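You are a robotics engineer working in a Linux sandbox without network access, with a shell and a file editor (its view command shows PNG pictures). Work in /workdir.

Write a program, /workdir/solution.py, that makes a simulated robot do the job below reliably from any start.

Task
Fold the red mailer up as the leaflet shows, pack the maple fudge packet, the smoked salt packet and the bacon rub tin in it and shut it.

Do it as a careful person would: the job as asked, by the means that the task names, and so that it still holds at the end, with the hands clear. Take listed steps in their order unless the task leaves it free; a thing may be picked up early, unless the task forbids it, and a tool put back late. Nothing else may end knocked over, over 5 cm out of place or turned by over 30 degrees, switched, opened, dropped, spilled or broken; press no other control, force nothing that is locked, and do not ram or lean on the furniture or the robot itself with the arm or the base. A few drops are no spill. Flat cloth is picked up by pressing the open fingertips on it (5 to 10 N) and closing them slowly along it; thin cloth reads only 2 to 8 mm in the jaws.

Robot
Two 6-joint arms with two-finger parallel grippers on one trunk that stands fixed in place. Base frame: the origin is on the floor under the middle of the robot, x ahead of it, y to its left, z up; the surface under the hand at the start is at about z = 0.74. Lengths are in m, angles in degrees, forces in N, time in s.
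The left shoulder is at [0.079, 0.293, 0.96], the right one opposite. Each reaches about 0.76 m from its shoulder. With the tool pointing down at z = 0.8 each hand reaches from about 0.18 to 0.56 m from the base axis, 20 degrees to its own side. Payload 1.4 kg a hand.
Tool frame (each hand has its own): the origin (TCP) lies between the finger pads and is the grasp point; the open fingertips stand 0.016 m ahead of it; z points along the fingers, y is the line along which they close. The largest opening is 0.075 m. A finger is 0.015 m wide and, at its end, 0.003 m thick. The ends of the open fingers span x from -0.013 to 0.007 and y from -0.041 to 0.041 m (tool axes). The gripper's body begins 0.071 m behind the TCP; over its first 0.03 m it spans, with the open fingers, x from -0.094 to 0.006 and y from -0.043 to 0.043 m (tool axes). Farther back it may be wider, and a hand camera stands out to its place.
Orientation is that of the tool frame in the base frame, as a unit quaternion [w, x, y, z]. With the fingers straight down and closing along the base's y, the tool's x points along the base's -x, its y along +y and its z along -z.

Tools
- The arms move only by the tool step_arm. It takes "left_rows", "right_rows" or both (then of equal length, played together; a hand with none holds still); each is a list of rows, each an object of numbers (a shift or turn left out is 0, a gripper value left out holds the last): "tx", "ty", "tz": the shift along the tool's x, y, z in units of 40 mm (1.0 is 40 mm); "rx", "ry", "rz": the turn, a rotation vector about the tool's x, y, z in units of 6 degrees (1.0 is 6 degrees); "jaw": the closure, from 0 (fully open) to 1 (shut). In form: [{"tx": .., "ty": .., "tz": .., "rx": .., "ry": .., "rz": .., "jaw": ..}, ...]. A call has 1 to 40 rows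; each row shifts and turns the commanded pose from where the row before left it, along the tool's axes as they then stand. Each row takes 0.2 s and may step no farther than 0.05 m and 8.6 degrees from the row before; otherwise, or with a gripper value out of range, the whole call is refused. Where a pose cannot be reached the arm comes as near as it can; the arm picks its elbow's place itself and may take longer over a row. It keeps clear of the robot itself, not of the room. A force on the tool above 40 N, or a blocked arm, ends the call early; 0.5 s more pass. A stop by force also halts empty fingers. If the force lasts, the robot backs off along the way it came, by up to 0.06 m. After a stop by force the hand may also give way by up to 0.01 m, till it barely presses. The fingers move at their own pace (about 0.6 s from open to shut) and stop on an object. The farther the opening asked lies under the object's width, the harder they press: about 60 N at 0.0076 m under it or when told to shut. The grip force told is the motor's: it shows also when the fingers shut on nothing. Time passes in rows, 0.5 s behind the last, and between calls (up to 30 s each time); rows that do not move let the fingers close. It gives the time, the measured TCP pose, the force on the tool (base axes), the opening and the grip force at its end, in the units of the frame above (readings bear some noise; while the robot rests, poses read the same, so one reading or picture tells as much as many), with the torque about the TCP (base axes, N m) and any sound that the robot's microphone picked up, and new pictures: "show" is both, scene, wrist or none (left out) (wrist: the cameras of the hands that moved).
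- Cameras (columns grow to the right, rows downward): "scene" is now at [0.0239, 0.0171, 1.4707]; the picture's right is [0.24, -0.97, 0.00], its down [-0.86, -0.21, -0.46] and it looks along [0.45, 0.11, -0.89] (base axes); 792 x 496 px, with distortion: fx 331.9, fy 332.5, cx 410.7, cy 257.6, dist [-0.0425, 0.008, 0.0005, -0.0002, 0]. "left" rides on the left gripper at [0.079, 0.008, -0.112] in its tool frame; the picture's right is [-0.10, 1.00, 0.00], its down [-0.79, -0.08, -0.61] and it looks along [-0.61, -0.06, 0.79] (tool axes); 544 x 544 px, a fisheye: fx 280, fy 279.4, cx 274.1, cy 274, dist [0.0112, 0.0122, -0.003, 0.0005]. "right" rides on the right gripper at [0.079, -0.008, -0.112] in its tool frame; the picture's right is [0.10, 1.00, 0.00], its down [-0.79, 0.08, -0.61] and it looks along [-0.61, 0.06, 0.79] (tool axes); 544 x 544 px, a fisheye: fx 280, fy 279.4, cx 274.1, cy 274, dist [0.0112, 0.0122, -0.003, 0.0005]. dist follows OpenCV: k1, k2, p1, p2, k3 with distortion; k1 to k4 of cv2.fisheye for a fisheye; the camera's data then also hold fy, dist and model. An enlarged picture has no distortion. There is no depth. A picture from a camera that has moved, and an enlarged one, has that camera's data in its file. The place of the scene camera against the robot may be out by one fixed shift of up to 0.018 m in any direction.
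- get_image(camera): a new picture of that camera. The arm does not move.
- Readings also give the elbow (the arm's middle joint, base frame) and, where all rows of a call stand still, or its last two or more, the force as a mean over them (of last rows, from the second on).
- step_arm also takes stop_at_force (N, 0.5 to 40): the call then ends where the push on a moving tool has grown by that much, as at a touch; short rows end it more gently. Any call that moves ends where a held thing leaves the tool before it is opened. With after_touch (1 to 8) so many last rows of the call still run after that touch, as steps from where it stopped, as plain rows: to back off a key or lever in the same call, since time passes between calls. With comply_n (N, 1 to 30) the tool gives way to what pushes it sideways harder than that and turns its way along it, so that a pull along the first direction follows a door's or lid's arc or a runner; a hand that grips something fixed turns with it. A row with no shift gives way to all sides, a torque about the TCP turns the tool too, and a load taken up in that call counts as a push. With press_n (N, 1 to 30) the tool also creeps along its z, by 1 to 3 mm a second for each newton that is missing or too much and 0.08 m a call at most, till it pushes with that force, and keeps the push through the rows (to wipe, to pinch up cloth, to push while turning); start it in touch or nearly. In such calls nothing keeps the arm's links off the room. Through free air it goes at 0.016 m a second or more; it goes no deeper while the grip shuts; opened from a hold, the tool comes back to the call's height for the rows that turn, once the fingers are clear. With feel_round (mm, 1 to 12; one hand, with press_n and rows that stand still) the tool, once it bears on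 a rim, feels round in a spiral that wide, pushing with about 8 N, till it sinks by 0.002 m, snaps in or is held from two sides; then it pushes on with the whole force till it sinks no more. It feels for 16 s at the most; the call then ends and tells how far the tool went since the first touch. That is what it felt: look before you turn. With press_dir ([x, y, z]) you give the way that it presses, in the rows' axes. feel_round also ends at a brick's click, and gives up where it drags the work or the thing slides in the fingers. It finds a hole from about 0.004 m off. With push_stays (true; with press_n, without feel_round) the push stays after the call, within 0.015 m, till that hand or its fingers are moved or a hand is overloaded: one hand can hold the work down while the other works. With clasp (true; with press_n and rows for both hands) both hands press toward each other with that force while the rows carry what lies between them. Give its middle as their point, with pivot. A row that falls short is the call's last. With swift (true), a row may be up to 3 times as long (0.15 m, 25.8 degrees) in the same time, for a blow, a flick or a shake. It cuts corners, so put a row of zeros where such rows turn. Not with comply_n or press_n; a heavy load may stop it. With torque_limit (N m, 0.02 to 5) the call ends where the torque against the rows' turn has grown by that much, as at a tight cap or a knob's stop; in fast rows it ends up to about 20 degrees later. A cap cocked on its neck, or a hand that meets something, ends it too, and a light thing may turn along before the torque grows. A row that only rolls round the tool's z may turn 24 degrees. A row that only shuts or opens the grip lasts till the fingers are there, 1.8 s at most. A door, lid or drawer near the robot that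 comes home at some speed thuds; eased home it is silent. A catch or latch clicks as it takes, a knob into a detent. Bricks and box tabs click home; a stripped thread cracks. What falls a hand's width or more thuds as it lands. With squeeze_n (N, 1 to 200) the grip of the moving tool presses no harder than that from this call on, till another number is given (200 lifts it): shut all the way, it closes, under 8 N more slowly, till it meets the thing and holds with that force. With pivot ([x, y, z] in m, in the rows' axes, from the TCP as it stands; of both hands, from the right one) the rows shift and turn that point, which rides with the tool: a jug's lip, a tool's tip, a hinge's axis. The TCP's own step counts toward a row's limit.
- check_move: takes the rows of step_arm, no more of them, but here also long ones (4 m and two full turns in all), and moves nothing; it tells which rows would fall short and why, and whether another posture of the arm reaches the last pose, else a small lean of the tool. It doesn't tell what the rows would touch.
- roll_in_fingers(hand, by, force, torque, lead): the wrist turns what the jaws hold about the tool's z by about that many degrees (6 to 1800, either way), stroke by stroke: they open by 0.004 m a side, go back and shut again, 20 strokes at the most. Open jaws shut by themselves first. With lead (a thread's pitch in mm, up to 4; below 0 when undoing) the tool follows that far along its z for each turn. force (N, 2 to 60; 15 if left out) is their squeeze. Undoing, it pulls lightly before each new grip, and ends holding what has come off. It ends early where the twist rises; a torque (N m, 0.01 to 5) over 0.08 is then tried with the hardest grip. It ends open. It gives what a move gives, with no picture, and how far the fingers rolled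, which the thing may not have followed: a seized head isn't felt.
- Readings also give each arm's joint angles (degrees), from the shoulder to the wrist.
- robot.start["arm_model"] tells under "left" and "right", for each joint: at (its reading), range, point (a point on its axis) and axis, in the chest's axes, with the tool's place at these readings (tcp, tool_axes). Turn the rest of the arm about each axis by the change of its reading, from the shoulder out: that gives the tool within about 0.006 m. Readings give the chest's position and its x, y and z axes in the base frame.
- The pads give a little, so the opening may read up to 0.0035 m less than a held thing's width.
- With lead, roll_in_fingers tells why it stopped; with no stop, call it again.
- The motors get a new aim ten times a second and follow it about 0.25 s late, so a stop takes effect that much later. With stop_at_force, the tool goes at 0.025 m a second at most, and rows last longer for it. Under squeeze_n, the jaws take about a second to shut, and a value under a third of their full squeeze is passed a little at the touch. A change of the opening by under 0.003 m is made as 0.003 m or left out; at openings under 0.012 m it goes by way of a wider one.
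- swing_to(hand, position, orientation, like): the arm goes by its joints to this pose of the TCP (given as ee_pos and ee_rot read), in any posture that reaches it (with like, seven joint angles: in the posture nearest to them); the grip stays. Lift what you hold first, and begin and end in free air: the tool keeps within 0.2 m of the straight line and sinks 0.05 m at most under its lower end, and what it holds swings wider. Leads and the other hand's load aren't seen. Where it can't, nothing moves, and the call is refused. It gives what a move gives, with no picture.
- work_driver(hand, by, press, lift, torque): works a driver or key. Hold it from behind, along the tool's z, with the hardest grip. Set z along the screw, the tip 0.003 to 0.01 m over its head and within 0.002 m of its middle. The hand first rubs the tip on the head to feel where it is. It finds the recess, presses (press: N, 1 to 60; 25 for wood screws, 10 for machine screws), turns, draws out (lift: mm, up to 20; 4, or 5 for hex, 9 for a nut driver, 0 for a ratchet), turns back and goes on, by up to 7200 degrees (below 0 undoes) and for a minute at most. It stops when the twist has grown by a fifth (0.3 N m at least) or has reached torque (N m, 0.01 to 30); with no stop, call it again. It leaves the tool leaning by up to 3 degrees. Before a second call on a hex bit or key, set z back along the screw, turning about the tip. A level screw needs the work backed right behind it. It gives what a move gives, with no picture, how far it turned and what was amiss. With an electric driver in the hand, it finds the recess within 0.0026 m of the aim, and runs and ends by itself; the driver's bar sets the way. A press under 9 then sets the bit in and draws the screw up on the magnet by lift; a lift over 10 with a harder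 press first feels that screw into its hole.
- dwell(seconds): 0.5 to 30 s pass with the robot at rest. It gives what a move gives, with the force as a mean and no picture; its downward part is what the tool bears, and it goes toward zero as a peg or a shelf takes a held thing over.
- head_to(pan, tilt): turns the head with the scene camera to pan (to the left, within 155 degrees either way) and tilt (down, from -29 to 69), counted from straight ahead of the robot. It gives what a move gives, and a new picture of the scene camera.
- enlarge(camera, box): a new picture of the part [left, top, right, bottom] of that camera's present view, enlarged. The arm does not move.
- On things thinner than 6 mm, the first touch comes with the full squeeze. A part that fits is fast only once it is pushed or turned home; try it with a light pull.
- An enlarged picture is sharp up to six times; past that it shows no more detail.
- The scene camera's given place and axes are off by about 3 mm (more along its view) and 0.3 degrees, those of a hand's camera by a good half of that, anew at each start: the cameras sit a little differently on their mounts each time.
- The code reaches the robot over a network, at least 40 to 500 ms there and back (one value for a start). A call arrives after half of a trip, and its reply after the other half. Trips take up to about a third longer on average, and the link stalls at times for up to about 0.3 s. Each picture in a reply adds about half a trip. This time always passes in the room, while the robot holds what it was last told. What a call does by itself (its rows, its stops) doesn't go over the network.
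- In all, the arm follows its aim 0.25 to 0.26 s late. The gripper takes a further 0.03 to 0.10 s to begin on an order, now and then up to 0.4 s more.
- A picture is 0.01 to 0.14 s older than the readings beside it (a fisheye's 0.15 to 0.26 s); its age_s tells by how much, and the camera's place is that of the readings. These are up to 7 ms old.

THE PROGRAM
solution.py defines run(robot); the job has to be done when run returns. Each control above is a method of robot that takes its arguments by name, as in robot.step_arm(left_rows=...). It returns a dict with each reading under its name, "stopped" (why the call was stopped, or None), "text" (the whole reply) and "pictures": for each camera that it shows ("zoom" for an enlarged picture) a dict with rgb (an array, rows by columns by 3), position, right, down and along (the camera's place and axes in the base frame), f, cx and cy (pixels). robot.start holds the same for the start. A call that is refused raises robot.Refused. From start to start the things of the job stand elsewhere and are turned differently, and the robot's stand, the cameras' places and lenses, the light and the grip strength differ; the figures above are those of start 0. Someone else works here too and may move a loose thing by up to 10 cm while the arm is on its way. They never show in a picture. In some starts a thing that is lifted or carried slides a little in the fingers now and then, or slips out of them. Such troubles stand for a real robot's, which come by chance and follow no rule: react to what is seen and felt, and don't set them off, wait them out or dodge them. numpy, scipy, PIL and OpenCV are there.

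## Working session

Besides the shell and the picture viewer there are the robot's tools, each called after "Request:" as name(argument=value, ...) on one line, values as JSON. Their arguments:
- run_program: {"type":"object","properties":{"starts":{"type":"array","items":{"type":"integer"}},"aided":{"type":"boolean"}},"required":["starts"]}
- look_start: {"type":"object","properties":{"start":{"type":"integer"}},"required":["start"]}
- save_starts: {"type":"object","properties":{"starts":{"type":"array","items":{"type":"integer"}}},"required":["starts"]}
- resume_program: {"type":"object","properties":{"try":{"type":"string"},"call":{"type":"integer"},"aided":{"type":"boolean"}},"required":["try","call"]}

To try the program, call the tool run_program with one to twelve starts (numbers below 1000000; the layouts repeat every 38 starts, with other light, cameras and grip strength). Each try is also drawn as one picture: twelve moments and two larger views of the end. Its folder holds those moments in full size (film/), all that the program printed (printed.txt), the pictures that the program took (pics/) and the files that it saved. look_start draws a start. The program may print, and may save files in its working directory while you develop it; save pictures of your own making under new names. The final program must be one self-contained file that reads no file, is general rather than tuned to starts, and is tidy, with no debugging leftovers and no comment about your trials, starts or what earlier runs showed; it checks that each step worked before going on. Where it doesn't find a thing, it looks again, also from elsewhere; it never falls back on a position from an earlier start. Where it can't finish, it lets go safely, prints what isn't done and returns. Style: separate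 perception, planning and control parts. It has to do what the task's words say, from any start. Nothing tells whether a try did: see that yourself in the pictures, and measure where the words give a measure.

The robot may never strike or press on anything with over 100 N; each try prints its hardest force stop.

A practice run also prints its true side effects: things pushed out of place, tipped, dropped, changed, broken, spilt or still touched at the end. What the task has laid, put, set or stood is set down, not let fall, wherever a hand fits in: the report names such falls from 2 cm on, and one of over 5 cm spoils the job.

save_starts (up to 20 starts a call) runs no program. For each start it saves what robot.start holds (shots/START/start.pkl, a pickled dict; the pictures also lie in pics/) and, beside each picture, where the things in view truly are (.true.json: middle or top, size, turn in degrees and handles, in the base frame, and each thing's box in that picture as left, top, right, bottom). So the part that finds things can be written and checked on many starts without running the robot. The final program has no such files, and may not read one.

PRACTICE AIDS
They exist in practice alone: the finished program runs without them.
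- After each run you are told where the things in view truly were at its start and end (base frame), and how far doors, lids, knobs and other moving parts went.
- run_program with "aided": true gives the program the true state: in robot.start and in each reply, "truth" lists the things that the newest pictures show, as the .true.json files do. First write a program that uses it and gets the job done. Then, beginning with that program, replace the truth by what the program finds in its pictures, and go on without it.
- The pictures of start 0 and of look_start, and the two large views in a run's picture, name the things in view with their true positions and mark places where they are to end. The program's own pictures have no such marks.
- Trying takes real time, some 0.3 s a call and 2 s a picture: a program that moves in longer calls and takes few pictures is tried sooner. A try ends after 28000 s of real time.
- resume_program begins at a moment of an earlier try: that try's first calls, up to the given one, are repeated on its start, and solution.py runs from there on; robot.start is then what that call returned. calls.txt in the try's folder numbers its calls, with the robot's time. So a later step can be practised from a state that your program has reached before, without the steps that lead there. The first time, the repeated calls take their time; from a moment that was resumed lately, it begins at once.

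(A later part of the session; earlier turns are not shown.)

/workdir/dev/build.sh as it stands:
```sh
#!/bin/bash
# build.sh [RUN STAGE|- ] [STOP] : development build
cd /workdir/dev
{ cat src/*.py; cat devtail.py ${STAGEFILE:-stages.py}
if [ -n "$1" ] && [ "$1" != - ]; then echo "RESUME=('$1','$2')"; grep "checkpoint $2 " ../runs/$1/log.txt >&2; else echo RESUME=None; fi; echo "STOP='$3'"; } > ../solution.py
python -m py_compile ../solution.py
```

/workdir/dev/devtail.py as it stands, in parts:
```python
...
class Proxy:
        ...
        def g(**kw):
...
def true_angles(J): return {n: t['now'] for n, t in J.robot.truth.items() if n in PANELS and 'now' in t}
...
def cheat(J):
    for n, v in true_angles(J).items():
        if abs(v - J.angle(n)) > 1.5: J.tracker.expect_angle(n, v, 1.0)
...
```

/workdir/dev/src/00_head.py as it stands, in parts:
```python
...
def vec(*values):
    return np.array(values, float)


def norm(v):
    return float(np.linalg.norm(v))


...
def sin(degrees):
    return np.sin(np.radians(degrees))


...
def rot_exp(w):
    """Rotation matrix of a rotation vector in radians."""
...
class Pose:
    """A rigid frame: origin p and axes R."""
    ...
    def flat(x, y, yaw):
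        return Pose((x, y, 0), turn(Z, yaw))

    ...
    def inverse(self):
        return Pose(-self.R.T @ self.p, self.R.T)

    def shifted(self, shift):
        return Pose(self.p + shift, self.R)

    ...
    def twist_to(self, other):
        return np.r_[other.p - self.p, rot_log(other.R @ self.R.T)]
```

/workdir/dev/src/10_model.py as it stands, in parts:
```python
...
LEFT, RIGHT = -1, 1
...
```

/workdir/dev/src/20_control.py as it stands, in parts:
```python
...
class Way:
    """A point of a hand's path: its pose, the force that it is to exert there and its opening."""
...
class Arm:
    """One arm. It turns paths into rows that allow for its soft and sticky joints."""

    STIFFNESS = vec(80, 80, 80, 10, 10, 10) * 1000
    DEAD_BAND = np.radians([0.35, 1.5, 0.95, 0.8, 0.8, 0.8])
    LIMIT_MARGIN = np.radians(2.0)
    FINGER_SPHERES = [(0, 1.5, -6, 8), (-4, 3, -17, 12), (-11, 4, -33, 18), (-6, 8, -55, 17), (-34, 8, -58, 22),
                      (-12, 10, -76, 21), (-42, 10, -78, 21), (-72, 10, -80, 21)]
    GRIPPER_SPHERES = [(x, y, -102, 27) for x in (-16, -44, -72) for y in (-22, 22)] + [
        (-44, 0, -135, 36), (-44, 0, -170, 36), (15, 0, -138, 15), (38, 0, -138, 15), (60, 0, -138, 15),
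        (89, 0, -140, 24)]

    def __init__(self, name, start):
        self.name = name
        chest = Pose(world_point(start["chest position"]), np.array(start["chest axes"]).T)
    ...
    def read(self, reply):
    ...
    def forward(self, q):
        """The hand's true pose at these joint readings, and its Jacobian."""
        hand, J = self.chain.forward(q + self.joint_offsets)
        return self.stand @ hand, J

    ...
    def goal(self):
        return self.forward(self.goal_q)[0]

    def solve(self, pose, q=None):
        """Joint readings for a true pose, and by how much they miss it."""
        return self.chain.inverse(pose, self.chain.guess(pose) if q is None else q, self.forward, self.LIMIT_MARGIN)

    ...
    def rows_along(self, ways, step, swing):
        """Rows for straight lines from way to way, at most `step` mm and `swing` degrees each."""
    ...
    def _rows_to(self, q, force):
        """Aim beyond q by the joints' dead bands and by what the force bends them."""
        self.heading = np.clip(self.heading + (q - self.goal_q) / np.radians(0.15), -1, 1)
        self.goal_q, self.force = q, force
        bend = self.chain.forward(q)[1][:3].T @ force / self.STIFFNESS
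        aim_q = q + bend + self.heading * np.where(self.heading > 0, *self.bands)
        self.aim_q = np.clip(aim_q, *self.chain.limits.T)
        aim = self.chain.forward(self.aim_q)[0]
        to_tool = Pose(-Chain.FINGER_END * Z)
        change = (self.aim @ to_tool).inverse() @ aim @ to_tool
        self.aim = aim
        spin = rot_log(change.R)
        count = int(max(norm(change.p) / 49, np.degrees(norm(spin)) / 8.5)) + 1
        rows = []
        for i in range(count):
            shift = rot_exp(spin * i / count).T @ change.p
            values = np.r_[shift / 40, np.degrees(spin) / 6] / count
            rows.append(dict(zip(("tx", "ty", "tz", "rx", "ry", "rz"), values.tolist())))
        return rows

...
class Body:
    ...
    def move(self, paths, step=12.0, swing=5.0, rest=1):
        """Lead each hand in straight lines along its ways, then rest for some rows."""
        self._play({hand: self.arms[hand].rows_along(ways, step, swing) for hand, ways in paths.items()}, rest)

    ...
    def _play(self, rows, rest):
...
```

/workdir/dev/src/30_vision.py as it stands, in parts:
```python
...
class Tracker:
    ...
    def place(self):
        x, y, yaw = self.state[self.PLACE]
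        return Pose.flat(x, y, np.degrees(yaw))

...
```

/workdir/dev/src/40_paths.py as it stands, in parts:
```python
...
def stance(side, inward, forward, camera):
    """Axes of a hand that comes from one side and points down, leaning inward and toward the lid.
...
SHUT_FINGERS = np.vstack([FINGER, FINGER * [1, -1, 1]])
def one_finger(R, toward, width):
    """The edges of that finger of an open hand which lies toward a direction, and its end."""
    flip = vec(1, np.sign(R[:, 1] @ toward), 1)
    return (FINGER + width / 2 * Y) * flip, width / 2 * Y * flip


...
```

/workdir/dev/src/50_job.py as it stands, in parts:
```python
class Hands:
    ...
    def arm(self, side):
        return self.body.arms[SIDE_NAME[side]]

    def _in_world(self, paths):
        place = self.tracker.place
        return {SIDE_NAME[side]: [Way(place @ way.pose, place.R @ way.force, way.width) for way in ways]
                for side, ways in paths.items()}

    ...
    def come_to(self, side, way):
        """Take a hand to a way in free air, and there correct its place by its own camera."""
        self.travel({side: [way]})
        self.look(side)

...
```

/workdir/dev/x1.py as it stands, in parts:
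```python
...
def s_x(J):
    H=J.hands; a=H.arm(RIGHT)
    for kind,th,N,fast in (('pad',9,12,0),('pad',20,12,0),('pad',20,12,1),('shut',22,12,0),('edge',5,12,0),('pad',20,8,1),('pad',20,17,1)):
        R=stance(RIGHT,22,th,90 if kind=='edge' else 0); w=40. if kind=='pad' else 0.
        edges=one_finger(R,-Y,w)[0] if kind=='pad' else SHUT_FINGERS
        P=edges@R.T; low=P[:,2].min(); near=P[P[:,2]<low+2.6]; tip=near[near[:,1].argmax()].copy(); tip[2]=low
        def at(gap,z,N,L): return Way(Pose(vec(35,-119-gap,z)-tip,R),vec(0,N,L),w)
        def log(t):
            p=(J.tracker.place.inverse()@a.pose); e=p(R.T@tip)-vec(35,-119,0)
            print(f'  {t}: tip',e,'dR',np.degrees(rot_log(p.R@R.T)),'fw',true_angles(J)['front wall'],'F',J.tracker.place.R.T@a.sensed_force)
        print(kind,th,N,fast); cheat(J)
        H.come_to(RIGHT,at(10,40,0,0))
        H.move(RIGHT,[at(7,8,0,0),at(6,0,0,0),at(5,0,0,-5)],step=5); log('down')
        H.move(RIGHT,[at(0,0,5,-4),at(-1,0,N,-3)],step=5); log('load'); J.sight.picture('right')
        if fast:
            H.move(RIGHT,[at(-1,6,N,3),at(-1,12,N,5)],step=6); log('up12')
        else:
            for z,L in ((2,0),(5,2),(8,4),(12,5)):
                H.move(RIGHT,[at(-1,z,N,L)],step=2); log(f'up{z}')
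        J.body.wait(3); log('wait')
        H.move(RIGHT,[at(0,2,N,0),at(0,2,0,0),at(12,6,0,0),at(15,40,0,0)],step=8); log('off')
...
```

```bash
cd /workdir/dev; cat > t1.py <<'E'
exec(open('/workdir/dev/base.py').read()); exec(open('src/40_paths.py').read())
a=ARMS['right']
def lag(box,p,R,F,a=a):
    q,m=a.solve(box@Pose(p,R)); h,J=a.chain.forward(q); b=J[:3].T@(box.R@vec(*F))/a.STIFFNESS
    h2=a.chain.forward(q+b)[0]; t=Pose(-16*Z); tw=(h@t).twist_to(h2@t)
    print(F,'q',np.degrees(q).round(),'bend',np.degrees(b),'lag',norm(tw[:3]).round(),np.degrees(norm(tw[3:])).round(1))
box=Pose.flat(441,-15,-76)
lag(box,(35,-119,0),stance(RIGHT,22,9,0),(0,12,-3))
lag(box,(35,-119,0),stance(RIGHT,22,9,0),(0,12,0))
lag(box,(35,-119,0),stance(RIGHT,22,20,0),(0,12,0))
lag(box,(35,-119,0),stance(RIGHT,22,30,0),(0,12,0))
lag(box,(35,-119,0),stance(RIGHT,5,9,0),(0,12,0))
lag(box,(35,-119,0),stance(RIGHT,5,9,0),(0,12,5))
lag(box,(-15,12,0),stance(LEFT,40,-10,-70),(0,0,-25),ARMS['left'])
E
OMP_NUM_THREADS=1 python t1.py; grep -rh "STOPPED\|stopped in" ../runs/*/log.txt ../runs/*/printed.txt | sort | uniq -c | head -20; cat ../runs/020_start34/calls.txt | tail -8 | cut -c1-300
```

```text
      1    STOPPED 19 stopped in row 2 (right hand): the arm was blocked; the commanded pose is now the measured one
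      1    STOPPED 59 stopped in row 3 (right hand): the force on the tool passed its limit at 47 N (the readings are from after the stop); the commanded pose is now the measured one
      1    STOPPED 59 stopped in row 3 (right hand): the force on the tool passed its limit at 53 N (the readings are from after the stop); the commanded pose is now the measured one
      1 <run_path>.Blocked: stopped in row 2 (right hand): the arm was blocked; the commanded pose is now the measured one
      1 <run_path>.Blocked: stopped in row 3 (right hand): the force on the tool passed its limit at 47 N (the readings are from after the stop); the commanded pose is now the measured one
      1 <run_path>.Blocked: stopped in row 3 (right hand): the force on the tool passed its limit at 53 N (the readings are from after the stop); the commanded pose is now the measured one
      2 STOP stopped in row 6 (right hand): the force on the tool passed its limit at 40 N (the readings are from after the stop); the commanded pose is now the measured one
12 15.2 s get_image
13 18.0 s step_arm
14 21.0 s step_arm
15 21.1 s get_image
16 24.1 s step_arm
17 25.8 s step_arm
18 25.9 s get_image
19 27.5 s step_armTraceback (most recent call last):
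  File "/workdir/dev/t1.py", line 8, in <module>
    lag(box,(35,-119,0),stance(RIGHT,22,9,0),(0,12,-3))
    ~~~^^^^^^^^^^^^^^^^^^^^^^^^^^^^^^^^^^^^^^^^^^^^^^^^
  File "/workdir/dev/t1.py", line 6, in lag
    print(F,'q',np.degrees(q).round(),'bend',np.degrees(b),'lag',norm(tw[:3]).round(),np.degrees(norm(tw[3:])).round(1))
                                                                 ^^^^^^^^^^^^^^^^^^
AttributeError: 'float' object has no attribute 'round'
```

```bash
cd /workdir/dev; sed -i 's/norm(tw\[:3\]).round()/round(norm(tw[:3]))/' t1.py; OMP_NUM_THREADS=1 python t1.py
```

```text
(0, 12, -3) q [ 37.  28. 129.   7.  73. -63.] bend [ -1.3  -1.   -3.1 -15.2   5.4  -2.9] lag 103 21.0
(0, 12, 0) q [ 37.  28. 129.   7.  73. -63.] bend [ -1.3  -1.7  -3.6 -16.1   5.2  -3. ] lag 114 23.0
(0, 12, 0) q [ 40.  24. 139. -10.  80. -58.] bend [ -1.3  -1.7  -3.6 -15.    5.4  -2.9] lag 110 21.7
(0, 12, 0) q [ 43.  25. 147. -27.  87. -54.] bend [ -1.3  -1.7  -3.5 -13.6   5.3  -2.7] lag 101 19.8
(0, 12, 0) q [ 45.  32. 120.  18.  90. -58.] bend [ -1.3  -1.6  -3.3 -15.    6.1  -3. ] lag 102 20.8
(0, 12, 5) q [ 45.  32. 120.  18.  90. -58.] bend [ -1.3  -2.8  -3.9 -15.7   7.2  -3.2] lag 118 23.5
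(0, 0, -25) q [23. 56. 85. 19. 54. 21.] bend [ 0.   8.1  4.2  4.9 16.2 -4. ] lag 134 22.6
```

```bash
cd /workdir/dev; python - <<'E'
p='src/20_control.py';s=open(p).read()
s=s.replace('''        aim_q = q + bend + self''','''        bend *= min(1.0, self.MOST_BEND / (np.abs(bend).max() + 1e-9))
        aim_q = q + bend + self''')
s=s.replace('''    LIMIT_MARGIN = np.radians(2.0)
''','''    LIMIT_MARGIN, MOST_BEND = np.radians(2.0), np.radians(13.5)
''')
open(p,'w').write(s)
p='x1.py';s=open(p).read()
s=s.replace("(('pad',9,12,0),('pad',20,12,0),('pad',20,12,1),('shut',22,12,0),('edge',5,12,0),('pad',20,8,1),('pad',20,17,1))","(('pad',9,10,0),('pad',20,10,0),('pad',20,10,1),('shut',22,10,0),('edge',5,10,0),('pad',20,7,1))")
open(p,'w').write(s)
E
STAGEFILE=x1.py ./build.sh 020_start34 s_hold
```

```text
=== checkpoint s_hold call 13
```

Request:
resume_program(try="020_start34", call=13, aided=true)

```text
start 34: the program ran to its end; ended at 28 s after 6 calls; force stops 0; side effects: gift box is still touched; gift box front is still touched; picture: runs/021_start34/film.png
truly, at the start (base frame, m): red mailer middle [0.429, -0.013, 0.741], turned -76.0 degrees; maple fudge packet middle [0.623, 0.214, 0.749], turned -144.0 degrees; red mailer inside top [0.433, -0.012, 0.743], turned -76.0 degrees; smoked salt packet middle [0.537, 0.332, 0.749], turned 117.0 degrees; bacon rub tin middle [0.362, -0.271, 0.749], turned -15.0 degrees; red mailer left front ear middle [0.315, 0.082, 0.741], turned to -0.0 degrees (shut 90.0, open 0.0); red mailer left inner wall middle [0.379, 0.18, 0.741], turned to 0.0 degrees (shut 90.0, open 0.0); red mailer left wall top middle [0.388, 0.147, 0.741], turned to 0.0 degrees (shut 90.0, open 0.0); red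 mailer left outer wall middle [0.396, 0.113, 0.741], turned to -0.0 degrees (shut 90.0, open 0.0); red mailer front wall middle [0.344, -0.035, 0.741], turned to 0.0 degrees (shut 90.0, open 0.0); red mailer right front ear middle [0.375, -0.151, 0.741], turned to -0.0 degrees (shut 90.0, open 0.0); red mailer left back ear middle [0.483, 0.125, 0.741], turned to 0.0 degrees (shut 90.0, open 0.0); red mailer right outer wall middle [0.461, -0.139, 0.741], turned to -0.0 degrees (shut 90.0, open 0.0); red mailer right wall top middle [0.47, -0.172, 0.741], turned to 0.0 degrees (shut 90.0, open 0.0); red mailer back wall middle [0.514, 0.009, 0.741], turned to -0.0 degrees (shut 90.0, open 0.0); red mailer left lid wing middle [0.57, 0.138, 0.741], turned to 0.0 degrees (shut 90.0, open 0.0)
truly, at the end (base frame, m): red mailer middle [0.429, -0.013, 0.741], turned -75.0 degrees; maple fudge packet middle [0.623, 0.214, 0.749], turned -144.0 degrees; red mailer inside top [0.433, -0.012, 0.743], turned -75.0 degrees; smoked salt packet middle [0.537, 0.332, 0.749], turned 117.0 degrees; bacon rub tin middle [0.362, -0.271, 0.749], turned -15.0 degrees; red mailer front wall middle [0.344, -0.035, 0.742], turned to 0.1 degrees (shut 90.0, open 0.0); red mailer back wall middle [0.514, 0.009, 0.741], turned to 0.0 degrees (shut 90.0, open 0.0); red mailer right front ear middle [0.375, -0.151, 0.742], turned to 0.0 degrees (shut 90.0, open 0.0); red mailer left outer wall middle [0.396, 0.113, 0.742], turned to 0.0 degrees (shut 90.0, open 0.0); red mailer left back ear middle [0.483, 0.125, 0.742], turned to 0.0 degrees (shut 90.0, open 0.0); red mailer left front ear middle [0.315, 0.082, 0.742], turned to 0.0 degrees (shut 90.0, open 0.0); red mailer right outer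 wall middle [0.462, -0.139, 0.741], turned to 0.0 degrees (shut 90.0, open 0.0); red mailer left wall top middle [0.388, 0.147, 0.742], turned to -0.0 degrees (shut 90.0, open 0.0); red mailer right back ear middle [0.543, -0.107, 0.742], turned to 0.0 degrees (shut 90.0, open 0.0); red mailer right wall top middle [0.47, -0.172, 0.742], turned to -0.0 degrees (shut 90.0, open 0.0); red mailer lid middle [0.598, 0.031, 0.742], turned to -0.0 degrees (shut 90.0, open 0.0)
truly, parts that move: red mailer left front ear turns from 90 (shut) to 0 (open) degrees: -0 at the start, -0 to -0 on the way, 0 at the end; red mailer left inner wall turns from 90 (shut) to 0 (open) degrees: 0 at the start, 0 to 0 on the way, -0 at the end; red mailer left wall top turns from 90 (shut) to 0 (open) degrees: 0 at the start, 0 to 0 on the way, -0 at the end; red mailer left outer wall turns from 90 (shut) to 0 (open) degrees: -0 at the start, -0 to -0 on the way, 0 at the end; red mailer front wall turns from 90 (shut) to 0 (open) degrees: 0 at the start, 0 to 0.1 on the way, 0.1 at the end; red mailer right front ear turns from 90 (shut) to 0 (open) degrees: -0 at the start, -0 to -0 on the way, 0 at the end; red mailer left back ear turns from 90 (shut) to 0 (open) degrees: 0 at the start, 0 to 0 on the way, 0 at the end; red mailer right outer wall turns from 90 (shut) to 0 (open) degrees: -0 at the start, -0 to -0 on the way, 0 at the end
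```

```bash
cd /workdir; cat runs/021_start34/log.txt
```

```text
pad 9 10 0
  down: tip [  4.7 -12.6  -1.2] dR [-1.6 -0.8 -0.3] fw 0.0 F [ 2.7 -6.5  9.8]
  load: tip [ 4.8  2.1 -0.2] dR [ 0.1 -1.2 -0.4] fw 0.0 F [  2.7 -14.2   5.2]
   STOPPED 19 stopped in row 2 (right hand): the arm was blocked; the commanded pose is now the measured one
Traceback (most recent call last):
  File "solution.py", line 1145, in run
    f(J); checkpoint(J, f.__name__)
    ~^^^
  File "solution.py", line 1174, in s_x
    H.move(RIGHT,[at(-1,z,N,L)],step=2); log(f'up{z}')
    ~~~~~~^^^^^^^^^^^^^^^^^^^^^^^^^^^^^
  File "solution.py", line 939, in move
    self.body.move(self._in_world({side: ways}), **pace)
    ~~~~~~~~~~~~~~^^^^^^^^^^^^^^^^^^^^^^^^^^^^^^^^^^^^^^
  File "solution.py", line 433, in move
    self._play({hand: self.arms[hand].rows_along(ways, step, swing) for hand, ways in paths.items()}, rest)
    ~~~~~~~~~~^^^^^^^^^^^^^^^^^^^^^^^^^^^^^^^^^^^^^^^^^^^^^^^^^^^^^^^^^^^^^^^^^^^^^^^^^^^^^^^^^^^^^^^^^^^^^
  File "solution.py", line 454, in _play
    raise Blocked(reply["stopped"])
<run_path>.Blocked: stopped in row 2 (right hand): the arm was blocked; the commanded pose is now the measured one
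[19 28s] end:  | true [429, -13, 741] -75.0 0 est [440. -13.] -76.2  lerr[-2. -1. -3.]
```

```bash
cd /workdir/dev; cp x1.py x2.py; python - <<'E'
s=open('x2.py').read()
s=s[:s.index('def s_x')]+'''
def lagof(a):
    t=Pose(-16*Z); tw=(a.reading@t).twist_to(a.aim@t)
    return f'lag {norm(tw[:3]):.0f} {np.degrees(norm(tw[3:])):.1f} joints {np.degrees(a.aim_q-a.q)} F {a.sensed_force}'
def s_x(J):
    H=J.hands; a=H.arm(RIGHT); w=40.
    R=stance(RIGHT,22,9,0); edges=one_finger(R,-Y,w)[0]
    P=edges@R.T; low=P[:,2].min(); near=P[P[:,2]<low+2.6]; tip=near[near[:,1].argmax()].copy(); tip[2]=low
    def at(gap,z,N,L,x=35): return Way(Pose(vec(x,-119-gap,z)-tip,R),vec(0,N,L),w)
    H.come_to(RIGHT,at(10,40,0,0))
    H.move(RIGHT,[at(7,8,0,0),at(6,0,0,0),at(5,0,0,-5)],step=5)
    try:
        for N in (3,4,5,6,7,8,9,10):
            H.move(RIGHT,[at(0,0,N,-4)],step=5); print(N,lagof(a))
            H.move(RIGHT,[at(0,0,N+.02*i,-4) for i in range(1,6)])
    except Blocked: pass
    H.move(RIGHT,[at(15,3,0,0),at(15,40,0,0)]); a=H.arm(LEFT); g=H.goal(LEFT).pose
    try:
        for F in (8,10,12,14,16,18,20,22,25):
            H.move(LEFT,[Way(g,-F*Z)]); print(F,lagof(a))
            H.move(LEFT,[Way(g,-(F+.03*i)*Z) for i in range(1,6)])
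    except Blocked: pass
STAGES=[s_hold,s_x]
'''
open('x2.py','w').write(s)
E
STAGEFILE=x2.py ./build.sh 020_start34 s_hold
```

```text
=== checkpoint s_hold call 13
```

Request:
resume_program(try="020_start34", call=13, aided=true)

```text
start 34: the program ran to its end; ended at 75 s after 38 calls; force stops 0; side effects: gift box is still touched; picture: runs/022_start34/film.png
truly, at the start (base frame, m): red mailer middle [0.429, -0.013, 0.741], turned -76.0 degrees; maple fudge packet middle [0.623, 0.214, 0.749], turned -144.0 degrees; red mailer inside top [0.433, -0.012, 0.743], turned -76.0 degrees; smoked salt packet middle [0.537, 0.332, 0.749], turned 117.0 degrees; bacon rub tin middle [0.362, -0.271, 0.749], turned -15.0 degrees; red mailer left front ear middle [0.315, 0.082, 0.741], turned to -0.0 degrees (shut 90.0, open 0.0); red mailer left inner wall middle [0.379, 0.18, 0.741], turned to 0.0 degrees (shut 90.0, open 0.0); red mailer left wall top middle [0.388, 0.147, 0.741], turned to 0.0 degrees (shut 90.0, open 0.0); red mailer left outer wall middle [0.396, 0.113, 0.741], turned to -0.0 degrees (shut 90.0, open 0.0); red mailer front wall middle [0.344, -0.035, 0.741], turned to 0.0 degrees (shut 90.0, open 0.0); red mailer right front ear middle [0.375, -0.151, 0.741], turned to -0.0 degrees (shut 90.0, open 0.0); red mailer left back ear middle [0.483, 0.125, 0.741], turned to 0.0 degrees (shut 90.0, open 0.0); red mailer right outer wall middle [0.461, -0.139, 0.741], turned to -0.0 degrees (shut 90.0, open 0.0); red mailer right wall top middle [0.47, -0.172, 0.741], turned to 0.0 degrees (shut 90.0, open 0.0); red mailer back wall middle [0.514, 0.009, 0.741], turned to -0.0 degrees (shut 90.0, open 0.0); red mailer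 left lid wing middle [0.57, 0.138, 0.741], turned to 0.0 degrees (shut 90.0, open 0.0)
truly, at the end (base frame, m): red mailer middle [0.429, -0.013, 0.741], turned -75.0 degrees; maple fudge packet middle [0.623, 0.214, 0.749], turned -144.0 degrees; red mailer inside top [0.433, -0.012, 0.743], turned -75.0 degrees; bacon rub tin middle [0.362, -0.271, 0.749], turned -15.0 degrees; red mailer front wall middle [0.344, -0.035, 0.742], turned to 0.0 degrees (shut 90.0, open 0.0); red mailer back wall middle [0.514, 0.009, 0.741], turned to 0.0 degrees (shut 90.0, open 0.0); red mailer left outer wall middle [0.396, 0.113, 0.741], turned to 0.0 degrees (shut 90.0, open 0.0); red mailer right front ear middle [0.375, -0.151, 0.742], turned to 0.0 degrees (shut 90.0, open 0.0); red mailer left back ear middle [0.483, 0.125, 0.742], turned to 0.0 degrees (shut 90.0, open 0.0); red mailer left front ear middle [0.315, 0.081, 0.742], turned to 0.0 degrees (shut 90.0, open 0.0); red mailer left wall top middle [0.388, 0.147, 0.742], turned to -0.0 degrees (shut 90.0, open 0.0); red mailer right outer wall middle [0.462, -0.139, 0.741], turned to 0.0 degrees (shut 90.0, open 0.0); red mailer right back ear middle [0.543, -0.107, 0.742], turned to 0.0 degrees (shut 90.0, open 0.0); red mailer lid middle [0.598, 0.031, 0.742], turned to -0.0 degrees (shut 90.0, open 0.0); red mailer left inner wall middle [0.379, 0.18, 0.742], turned to -0.0 degrees (shut 90.0, open 0.0); red mailer right wall top middle [0.47, -0.173, 0.742], turned to -0.0 degrees (shut 90.0, open 0.0)
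truly, parts that move: red mailer left front ear turns from 90 (shut) to 0 (open) degrees: -0 at the start, -0 to -0 on the way, 0 at the end; red mailer left inner wall turns from 90 (shut) to 0 (open) degrees: 0 at the start, 0 to 0 on the way, -0 at the end; red mailer left wall top turns from 90 (shut) to 0 (open) degrees: 0 at the start, 0 to 0 on the way, -0 at the end; red mailer left outer wall turns from 90 (shut) to 0 (open) degrees: -0 at the start, -0 to -0 on the way, 0 at the end; red mailer front wall turns from 90 (shut) to 0 (open) degrees: 0 at the start, 0 to 0 on the way, 0 at the end; red mailer right front ear turns from 90 (shut) to 0 (open) degrees: -0 at the start, -0 to -0 on the way, 0 at the end; red mailer left back ear turns from 90 (shut) to 0 (open) degrees: 0 at the start, 0 to 0 on the way, 0 at the end; red mailer right outer wall turns from 90 (shut) to 0 (open) degrees: -0 at the start, -0 to -0 on the way, 0 at the end
```

```bash
cd /workdir; cat runs/022_start34/log.txt
```

```text
3 lag 23 4.6 joints [-0.6  1.9 -1.1 -4.5  1.1 -2. ] F [-8.6 -4.7  8.7]
4 lag 31 6.4 joints [-0.6  1.7 -1.2 -6.   1.7 -2. ] F [-9.1 -4.4  9.5]
5 lag 40 8.3 joints [-0.7  1.5 -1.4 -7.4  2.1 -2.3] F [-9.1 -3.2  9.7]
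6 lag 41 8.4 joints [-0.6  1.2 -1.6 -7.2  2.2 -1.7] F [-9.6 -4.1  7.6]
7 lag 50 10.2 joints [-0.7  1.1 -2.  -8.3  2.7 -2.1] F [-9.7 -3.7  7.1]
8 lag 58 12.0 joints [-0.8  0.9 -2.2 -9.6  3.1 -2.3] F [-11.7  -4.1   8.3]
9 lag 67 13.9 joints [ -1.    0.7  -2.3 -11.    3.5  -2.6] F [-11.5  -3.7   8. ]
10 lag 76 15.7 joints [ -1.1   0.5  -2.6 -12.2   4.   -2.8] F [-11.4  -3.2   7.5]
8 lag 46 6.3 joints [ 0.3  3.   2.  -0.2  4.8 -1.6] F [ 2.8  0.8 10.4]
10 lag 56 8.1 joints [ 0.4  3.6  2.4  0.   6.1 -1.7] F [ 2.5 -0.1 11.9]
12 lag 65 9.8 joints [ 0.4  4.4  2.3  0.6  7.4 -2.1] F [ 1.3  2.  13.4]
14 lag 75 11.4 joints [ 0.4  5.   2.6  0.9  8.7 -2.4] F [ 2.5  0.5 15. ]
16 lag 85 13.3 joints [ 0.4  5.6  2.9  1.3 10.1 -2.7] F [-0.9  1.8 18.9]
18 lag 94 15.0 joints [ 0.4  6.2  3.1  1.7 11.4 -3.1] F [-0.5  0.5 20.1]
20 lag 104 16.8 joints [ 0.4  6.9  3.3  2.1 12.8 -3.4] F [ 0.7  2.3 22.2]
22 lag 104 16.9 joints [ 0.4  7.   3.2  2.1 12.9 -3.5] F [ 1.8  2.1 22.4]
25 lag 104 16.9 joints [ 0.4  7.   3.2  2.1 12.9 -3.5] F [ 2.   1.8 22.5]
=== checkpoint s_x call 51
[51 75s] end:  | true [429, -13, 741] -75.0 0 est [440. -13.] -76.2  lerr[-4. -2. -5.] rerr[2. 4. 1.]
```

```bash
cd /workdir/dev; python - <<'E'
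s=open('x2.py').read()
s=s[:s.index('def s_x')]+'''
def trial(J,side,tag,ways,**kw):
    a=J.hands.arm(side); t=Pose(-16*Z); aim=a.aim@t; r0=a.reading@t
    rows=a.rows_along(J.hands._in_world({side:ways})[a.name],kw.get('step',50),8); aims=[]; st=[]
    for r in rows:
        v=vec(*[r[k] for k in ("tx","ty","tz","rx","ry","rz")]); aim=aim@Pose(v[:3]*40,rot_exp(np.radians(v[3:]*6))); aims.append(aim); st.append(norm(v[:3])*40)
    tw=[r0.twist_to(x) for x in aims]
    print(tag,'steps',np.round(st),'lag',np.round([norm(x[:3]) for x in tw]),'rot',np.round([np.degrees(norm(x[3:])) for x in tw]))
    try: J.body._play({a.name:rows},1); print('   ok',lagof(a),'moved',(a.reading@t).p-r0.p)
    except Blocked: print('   moved',(a.reading@t).p-r0.p)
def s_x(J):
    Arm.MOST_BEND=1
    H=J.hands; a=H.arm(RIGHT); w=40.; g=H.goal(LEFT).pose
    def again(F): H.move(LEFT,[Way(g.shifted(10*Z)),Way(g),Way(g,-F*Z)])
    again(15); trial(J,LEFT,'slow ramp',[Way(g,-F*Z) for F in range(16,33)])
    again(18); trial(J,LEFT,'side',[Way(g,vec(0,F,-18)) for F in (2,4,6,8)])
    again(18); trial(J,LEFT,'side slow',[Way(g,vec(0,F,-18)) for F in np.arange(.5,8,.5)])
    again(20)
    R=stance(RIGHT,22,9,0); edges=one_finger(R,-Y,w)[0]
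    P=edges@R.T; low=P[:,2].min(); near=P[P[:,2]<low+2.6]; tip=near[near[:,1].argmax()].copy(); tip[2]=low
    def at(gap,z,N,L,x=35): return Way(Pose(vec(x,-119-gap,z)-tip,R),vec(0,N,L),w)
    H.come_to(RIGHT,at(10,40,0,0))
    def load(N,L): H.move(RIGHT,[at(7,8,0,0),at(6,0,0,0),at(5,0,0,-5),at(0,0,6,-4),at(0,0,N,L)],step=5)
    load(7,-6); trial(J,RIGHT,'lateral ramp',[at(0,0,N,-6) for N in np.arange(7.5,15,.5)])
    load(7,-4); trial(J,RIGHT,'up7',[at(0,z,7,-3+z) for z in (1,2,3,4)])
    load(9,-4); trial(J,RIGHT,'up9',[at(0,z,9,-3+z) for z in (1,2,3,4)])
STAGES=[s_hold,s_x]
'''
open('x2.py','w').write(s)
E
STAGEFILE=x2.py ./build.sh 020_start34 s_hold
```

```text
=== checkpoint s_hold call 13
```

Request:
resume_program(try="020_start34", call=13, aided=true)

```text
start 34: the program ran to its end; ended at 56 s after 15 calls; force stops 1, the hardest at 40 N; side effects: gift box is still touched; picture: runs/023_start34/film.png
truly, at the start (base frame, m): red mailer middle [0.429, -0.013, 0.741], turned -76.0 degrees; maple fudge packet middle [0.623, 0.214, 0.749], turned -144.0 degrees; red mailer inside top [0.433, -0.012, 0.743], turned -76.0 degrees; smoked salt packet middle [0.537, 0.332, 0.749], turned 117.0 degrees; bacon rub tin middle [0.362, -0.271, 0.749], turned -15.0 degrees; red mailer left front ear middle [0.315, 0.082, 0.741], turned to -0.0 degrees (shut 90.0, open 0.0); red mailer left inner wall middle [0.379, 0.18, 0.741], turned to 0.0 degrees (shut 90.0, open 0.0); red mailer left wall top middle [0.388, 0.147, 0.741], turned to 0.0 degrees (shut 90.0, open 0.0); red mailer left outer wall middle [0.396, 0.113, 0.741], turned to -0.0 degrees (shut 90.0, open 0.0); red mailer front wall middle [0.344, -0.035, 0.741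], turned to 0.0 degrees (shut 90.0, open 0.0); red mailer right front ear middle [0.375, -0.151, 0.741], turned to -0.0 degrees (shut 90.0, open 0.0); red mailer left back ear middle [0.483, 0.125, 0.741], turned to 0.0 degrees (shut 90.0, open 0.0); red mailer right outer wall middle [0.461, -0.139, 0.741], turned to -0.0 degrees (shut 90.0, open 0.0); red mailer right wall top middle [0.47, -0.172, 0.741], turned to 0.0 degrees (shut 90.0, open 0.0); red mailer back wall middle [0.514, 0.009, 0.741], turned to -0.0 degrees (shut 90.0, open 0.0); red mailer left lid wing middle [0.57, 0.138, 0.741], turned to 0.0 degrees (shut 90.0, open 0.0)
truly, at the end (base frame, m): red mailer middle [0.445, -0.007, 0.742], turned -72.0 degrees; maple fudge packet middle [0.625, 0.216, 0.749], turned -143.0 degrees; red mailer inside top [0.449, -0.005, 0.743], turned -72.0 degrees; bacon rub tin middle [0.362, -0.271, 0.749], turned -15.0 degrees; red mailer front wall middle [0.362, -0.034, 0.742], turned to 0.3 degrees (shut 90.0, open 0.0); red mailer back wall middle [0.529, 0.021, 0.741], turned to -0.0 degrees (shut 90.0, open 0.0); red mailer left outer wall middle [0.404, 0.117, 0.742], turned to 0.1 degrees (shut 90.0, open 0.0); red mailer right front ear middle [0.401, -0.148, 0.742], turned to 0.7 degrees (shut 90.0, open 0.0); red mailer left back ear middle [0.49, 0.135, 0.742], turned to 0.3 degrees (shut 90.0, open 0.0); red mailer left front ear middle [0.325, 0.08, 0.742], turned to 0.5 degrees (shut 90.0, open 0.0); red mailer right outer wall middle [0.486, -0.13, 0.742], turned to 0.1 degrees (shut 90.0, open 0.0); red mailer left wall top middle [0.393, 0.15, 0.742], turned to -0.0 degrees (shut 90.0, open 0.0); red mailer right wall top middle [0.497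, -0.163, 0.742], turned to -0.1 degrees (shut 90.0, open 0.0); red mailer right back ear middle [0.565, -0.093, 0.742], turned to 0.4 degrees (shut 90.0, open 0.0); red mailer left inner wall middle [0.382, 0.182, 0.742], turned to -0.1 degrees (shut 90.0, open 0.0); red mailer lid middle [0.611, 0.048, 0.742], turned to 0.1 degrees (shut 90.0, open 0.0)
truly, parts that move: red mailer left front ear turns from 90 (shut) to 0 (open) degrees: -0 at the start, -0 to 0.5 on the way, 0.5 at the end; red mailer left inner wall turns from 90 (shut) to 0 (open) degrees: 0 at the start, -0.1 to 0 on the way, -0.1 at the end; red mailer left wall top turns from 90 (shut) to 0 (open) degrees: 0 at the start, -0.1 to 0 on the way, -0 at the end; red mailer left outer wall turns from 90 (shut) to 0 (open) degrees: -0 at the start, -0 to 0.5 on the way, 0.1 at the end; red mailer front wall turns from 90 (shut) to 0 (open) degrees: 0 at the start, 0 to 0.3 on the way, 0.3 at the end; red mailer right front ear turns from 90 (shut) to 0 (open) degrees: -0 at the start, -0 to 0.7 on the way, 0.7 at the end; red mailer left back ear turns from 90 (shut) to 0 (open) degrees: 0 at the start, 0 to 0.3 on the way, 0.3 at the end; red mailer right outer wall turns from 90 (shut) to 0 (open) degrees: -0 at the start, -0 to 0.3 on the way, 0.1 at the end
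```

```bash
cd /workdir; cat runs/023_start34/log.txt
```

```text
slow ramp steps [5. 5. 5. 5. 5. 5. 5. 5. 5. 5. 5. 5. 5. 5. 5. 5. 5.] lag [ 84.  89.  94.  99. 104. 109. 114. 119. 124. 129. 134. 139. 143. 148. 153. 158. 163.] rot [13. 14. 14. 15. 16. 17. 18. 19. 20. 21. 21. 22. 23. 24. 25. 26. 27.]
   STOPPED 15 stopped in row 18 (left hand): the arm was blocked; the commanded pose is now the measured one
   moved [ 0.6 -1.3  1.4]
side steps [15. 15. 15. 15.] lag [86. 85. 87. 91.] rot [15. 15. 16. 18.]
   ok lag 88 17.7 joints [-1.5  5.4  0.3 -6.3 17.  -3.6] F [-14.1   1.5  22.4] moved [4.3 2.3 0. ]
side slow steps [4. 4. 4. 4. 4. 4. 4. 4. 4. 4. 4. 4. 4. 4. 4.] lag [88. 87. 86. 86. 85. 85. 85. 85. 85. 85. 86. 86. 87. 88. 89.] rot [14. 14. 14. 14. 14. 14. 14. 15. 15. 15. 15. 16. 16. 17. 17.]
   ok lag 87 16.9 joints [-1.5  5.5  0.5 -6.1 16.3 -3.6] F [-11.9   1.2  23.5] moved [ 3.3  1.  -0.1]
lateral ramp steps [5. 5. 5. 5. 5. 5. 5. 5. 5. 5. 5. 5. 5. 5. 5.] lag [ 52.  57.  61.  66.  70.  75.  80.  84.  89.  93.  98. 103. 107. 112. 116.] rot [11. 12. 13. 14. 15. 16. 17. 18. 18. 19. 20. 21. 22. 23. 24.]
   STOPPED 24 stopped in row 11 (left hand): the force on the tool passed its limit at 40 N (the readings are from after the stop); the commanded pose is now the measured one
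   moved [10.4  6.1  1.2]
up7 steps [20. 15.  5.  5.] lag [52. 64. 69. 74.] rot [10. 12. 12. 13.]
   ok lag 21 3.4 joints [-0.4 -1.3 -0.8 -0.9  0.3 -1. ] F [-0.7  0.1 -2.3] moved [36.1 22.6 31.7]
up9 steps [20. 15.  5.  5.] lag [29. 43. 48. 53.] rot [5. 7. 8. 8.]
   ok lag 24 3.7 joints [-0.4 -1.6 -0.8 -1.   0.1 -1. ] F [-1.4 -0.2 -3.5] moved [15.1 10.7 22.5]
=== checkpoint s_x call 28
[28 56s] end:  | true [445, -7, 742] -72.0 0 est [440. -13.] -76.1  lerr[-3.  6. -1.] rerr[-12.  73.  39.]
```

```bash
cd /workdir/dev; python - <<'E'
s=open('x2.py').read()
s=s[:s.index('def s_x')]+'''
def s_x(J):
    H=J.hands; a=H.arm(RIGHT)
    for kind,th,N in (('pad',3,6),('pad',20,6),('shut',20,6),('edge',4,6),('pad',10,4),('pad',10,8)):
        R=stance(RIGHT,22,th,90 if kind=='edge' else 0); w=40. if kind=='pad' else 0.
        if kind=='pad' and th<5: w=20.; R=stance(RIGHT,22,10,0)
        edges=one_finger(R,-Y,w)[0] if kind=='pad' else SHUT_FINGERS
        P=edges@R.T; low=P[:,2].min(); near=P[P[:,2]<low+2.6]; tip=near[near[:,1].argmax()].copy(); tip[2]=low
        def at(gap,z,N,L): return Way(Pose(vec(35,-119-gap,z)-tip,R),vec(0,N,L),w)
        def log(t):
            p=(J.tracker.place.inverse()@a.pose); e=p(R.T@tip)-vec(35,-119,0); fw=true_angles(J)['front wall']
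            print(f'  {t}: tip',e,'fw',fw,'h',round(62.5*sin(fw),1),lagof(a)); return e[2]-62.5*sin(fw)
        print(kind,th,N); cheat(J)
        try:
            H.come_to(RIGHT,at(10,40,0,0))
            H.move(RIGHT,[at(7,8,0,0),at(4,0,0,0),at(2,0,0,-3)],step=5)
            H.move(RIGHT,[at(0,0,N+1,-2),at(-1,0,N,-2)],step=5); log('load')
            for z in np.arange(1,16,2.):
                H.move(RIGHT,[at(-1,z,N,min(z/3,3))],step=1)
                if log(f'up{z}')>6: break
        except Blocked: pass
        H.move(RIGHT,[at(0,8,0,0),at(12,10,0,0),at(15,40,0,0)],step=8)
STAGES=[s_hold,s_x]
'''
open('x2.py','w').write(s)
E
STAGEFILE=x2.py ./build.sh 020_start34 s_hold
```

```text
=== checkpoint s_hold call 13
```

Request:
resume_program(try="020_start34", call=13, aided=true)

```text
start 34: the program ran to its end; ended at 112 s after 57 calls; force stops 0; side effects: gift box is still touched; picture: runs/024_start34/film.png
truly, at the start (base frame, m): red mailer middle [0.429, -0.013, 0.741], turned -76.0 degrees; maple fudge packet middle [0.623, 0.214, 0.749], turned -144.0 degrees; red mailer inside top [0.433, -0.012, 0.743], turned -76.0 degrees; smoked salt packet middle [0.537, 0.332, 0.749], turned 117.0 degrees; bacon rub tin middle [0.362, -0.271, 0.749], turned -15.0 degrees; red mailer left front ear middle [0.315, 0.082, 0.741], turned to -0.0 degrees (shut 90.0, open 0.0); red mailer left inner wall middle [0.379, 0.18, 0.741], turned to 0.0 degrees (shut 90.0, open 0.0); red mailer left wall top middle [0.388, 0.147, 0.741], turned to 0.0 degrees (shut 90.0, open 0.0); red mailer left outer wall middle [0.396, 0.113, 0.741], turned to -0.0 degrees (shut 90.0, open 0.0); red mailer front wall middle [0.344, -0.035, 0.741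], turned to 0.0 degrees (shut 90.0, open 0.0); red mailer right front ear middle [0.375, -0.151, 0.741], turned to -0.0 degrees (shut 90.0, open 0.0); red mailer left back ear middle [0.483, 0.125, 0.741], turned to 0.0 degrees (shut 90.0, open 0.0); red mailer right outer wall middle [0.461, -0.139, 0.741], turned to -0.0 degrees (shut 90.0, open 0.0); red mailer right wall top middle [0.47, -0.172, 0.741], turned to 0.0 degrees (shut 90.0, open 0.0); red mailer back wall middle [0.514, 0.009, 0.741], turned to -0.0 degrees (shut 90.0, open 0.0); red mailer left lid wing middle [0.57, 0.138, 0.741], turned to 0.0 degrees (shut 90.0, open 0.0)
truly, at the end (base frame, m): red mailer middle [0.43, -0.013, 0.741], turned -75.0 degrees; maple fudge packet middle [0.623, 0.214, 0.749], turned -144.0 degrees; red mailer inside top [0.433, -0.012, 0.743], turned -75.0 degrees; smoked salt packet middle [0.537, 0.332, 0.749], turned 117.0 degrees; bacon rub tin middle [0.362, -0.271, 0.749], turned -15.0 degrees; red mailer front wall middle [0.345, -0.035, 0.741], turned to 0.0 degrees (shut 90.0, open 0.0); red mailer back wall middle [0.515, 0.009, 0.742], turned to 0.0 degrees (shut 90.0, open 0.0); red mailer left outer wall middle [0.397, 0.113, 0.742], turned to 0.2 degrees (shut 90.0, open 0.0); red mailer right front ear middle [0.376, -0.151, 0.742], turned to 0.0 degrees (shut 90.0, open 0.0); red mailer left back ear middle [0.483, 0.125, 0.742], turned to 0.0 degrees (shut 90.0, open 0.0); red mailer left front ear middle [0.315, 0.081, 0.742], turned to 0.2 degrees (shut 90.0, open 0.0); red mailer left wall top middle [0.388, 0.147, 0.742], turned to -0.0 degrees (shut 90.0, open 0.0); red mailer right outer wall middle [0.462, -0.139, 0.742], turned to 0.0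 degrees (shut 90.0, open 0.0); red mailer right back ear middle [0.544, -0.107, 0.742], turned to 0.0 degrees (shut 90.0, open 0.0); red mailer lid middle [0.598, 0.031, 0.742], turned to -0.0 degrees (shut 90.0, open 0.0); red mailer left inner wall middle [0.379, 0.18, 0.742], turned to -0.0 degrees (shut 90.0, open 0.0)
truly, parts that move: red mailer left front ear turns from 90 (shut) to 0 (open) degrees: -0 at the start, -0 to 0.2 on the way, 0.2 at the end; red mailer left inner wall turns from 90 (shut) to 0 (open) degrees: 0 at the start, 0 to 0 on the way, -0 at the end; red mailer left wall top turns from 90 (shut) to 0 (open) degrees: 0 at the start, 0 to 0 on the way, -0 at the end; red mailer left outer wall turns from 90 (shut) to 0 (open) degrees: -0 at the start, -0 to 0.2 on the way, 0.2 at the end; red mailer front wall turns from 90 (shut) to 0 (open) degrees: 0 at the start, 0 to 8.9 on the way, 0 at the end; red mailer right front ear turns from 90 (shut) to 0 (open) degrees: -0 at the start, -0 to -0 on the way, 0 at the end; red mailer left back ear turns from 90 (shut) to 0 (open) degrees: 0 at the start, 0 to 0 on the way, 0 at the end; red mailer right outer wall turns from 90 (shut) to 0 (open) degrees: -0 at the start, -0 to 0.1 on the way, 0 at the end
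```

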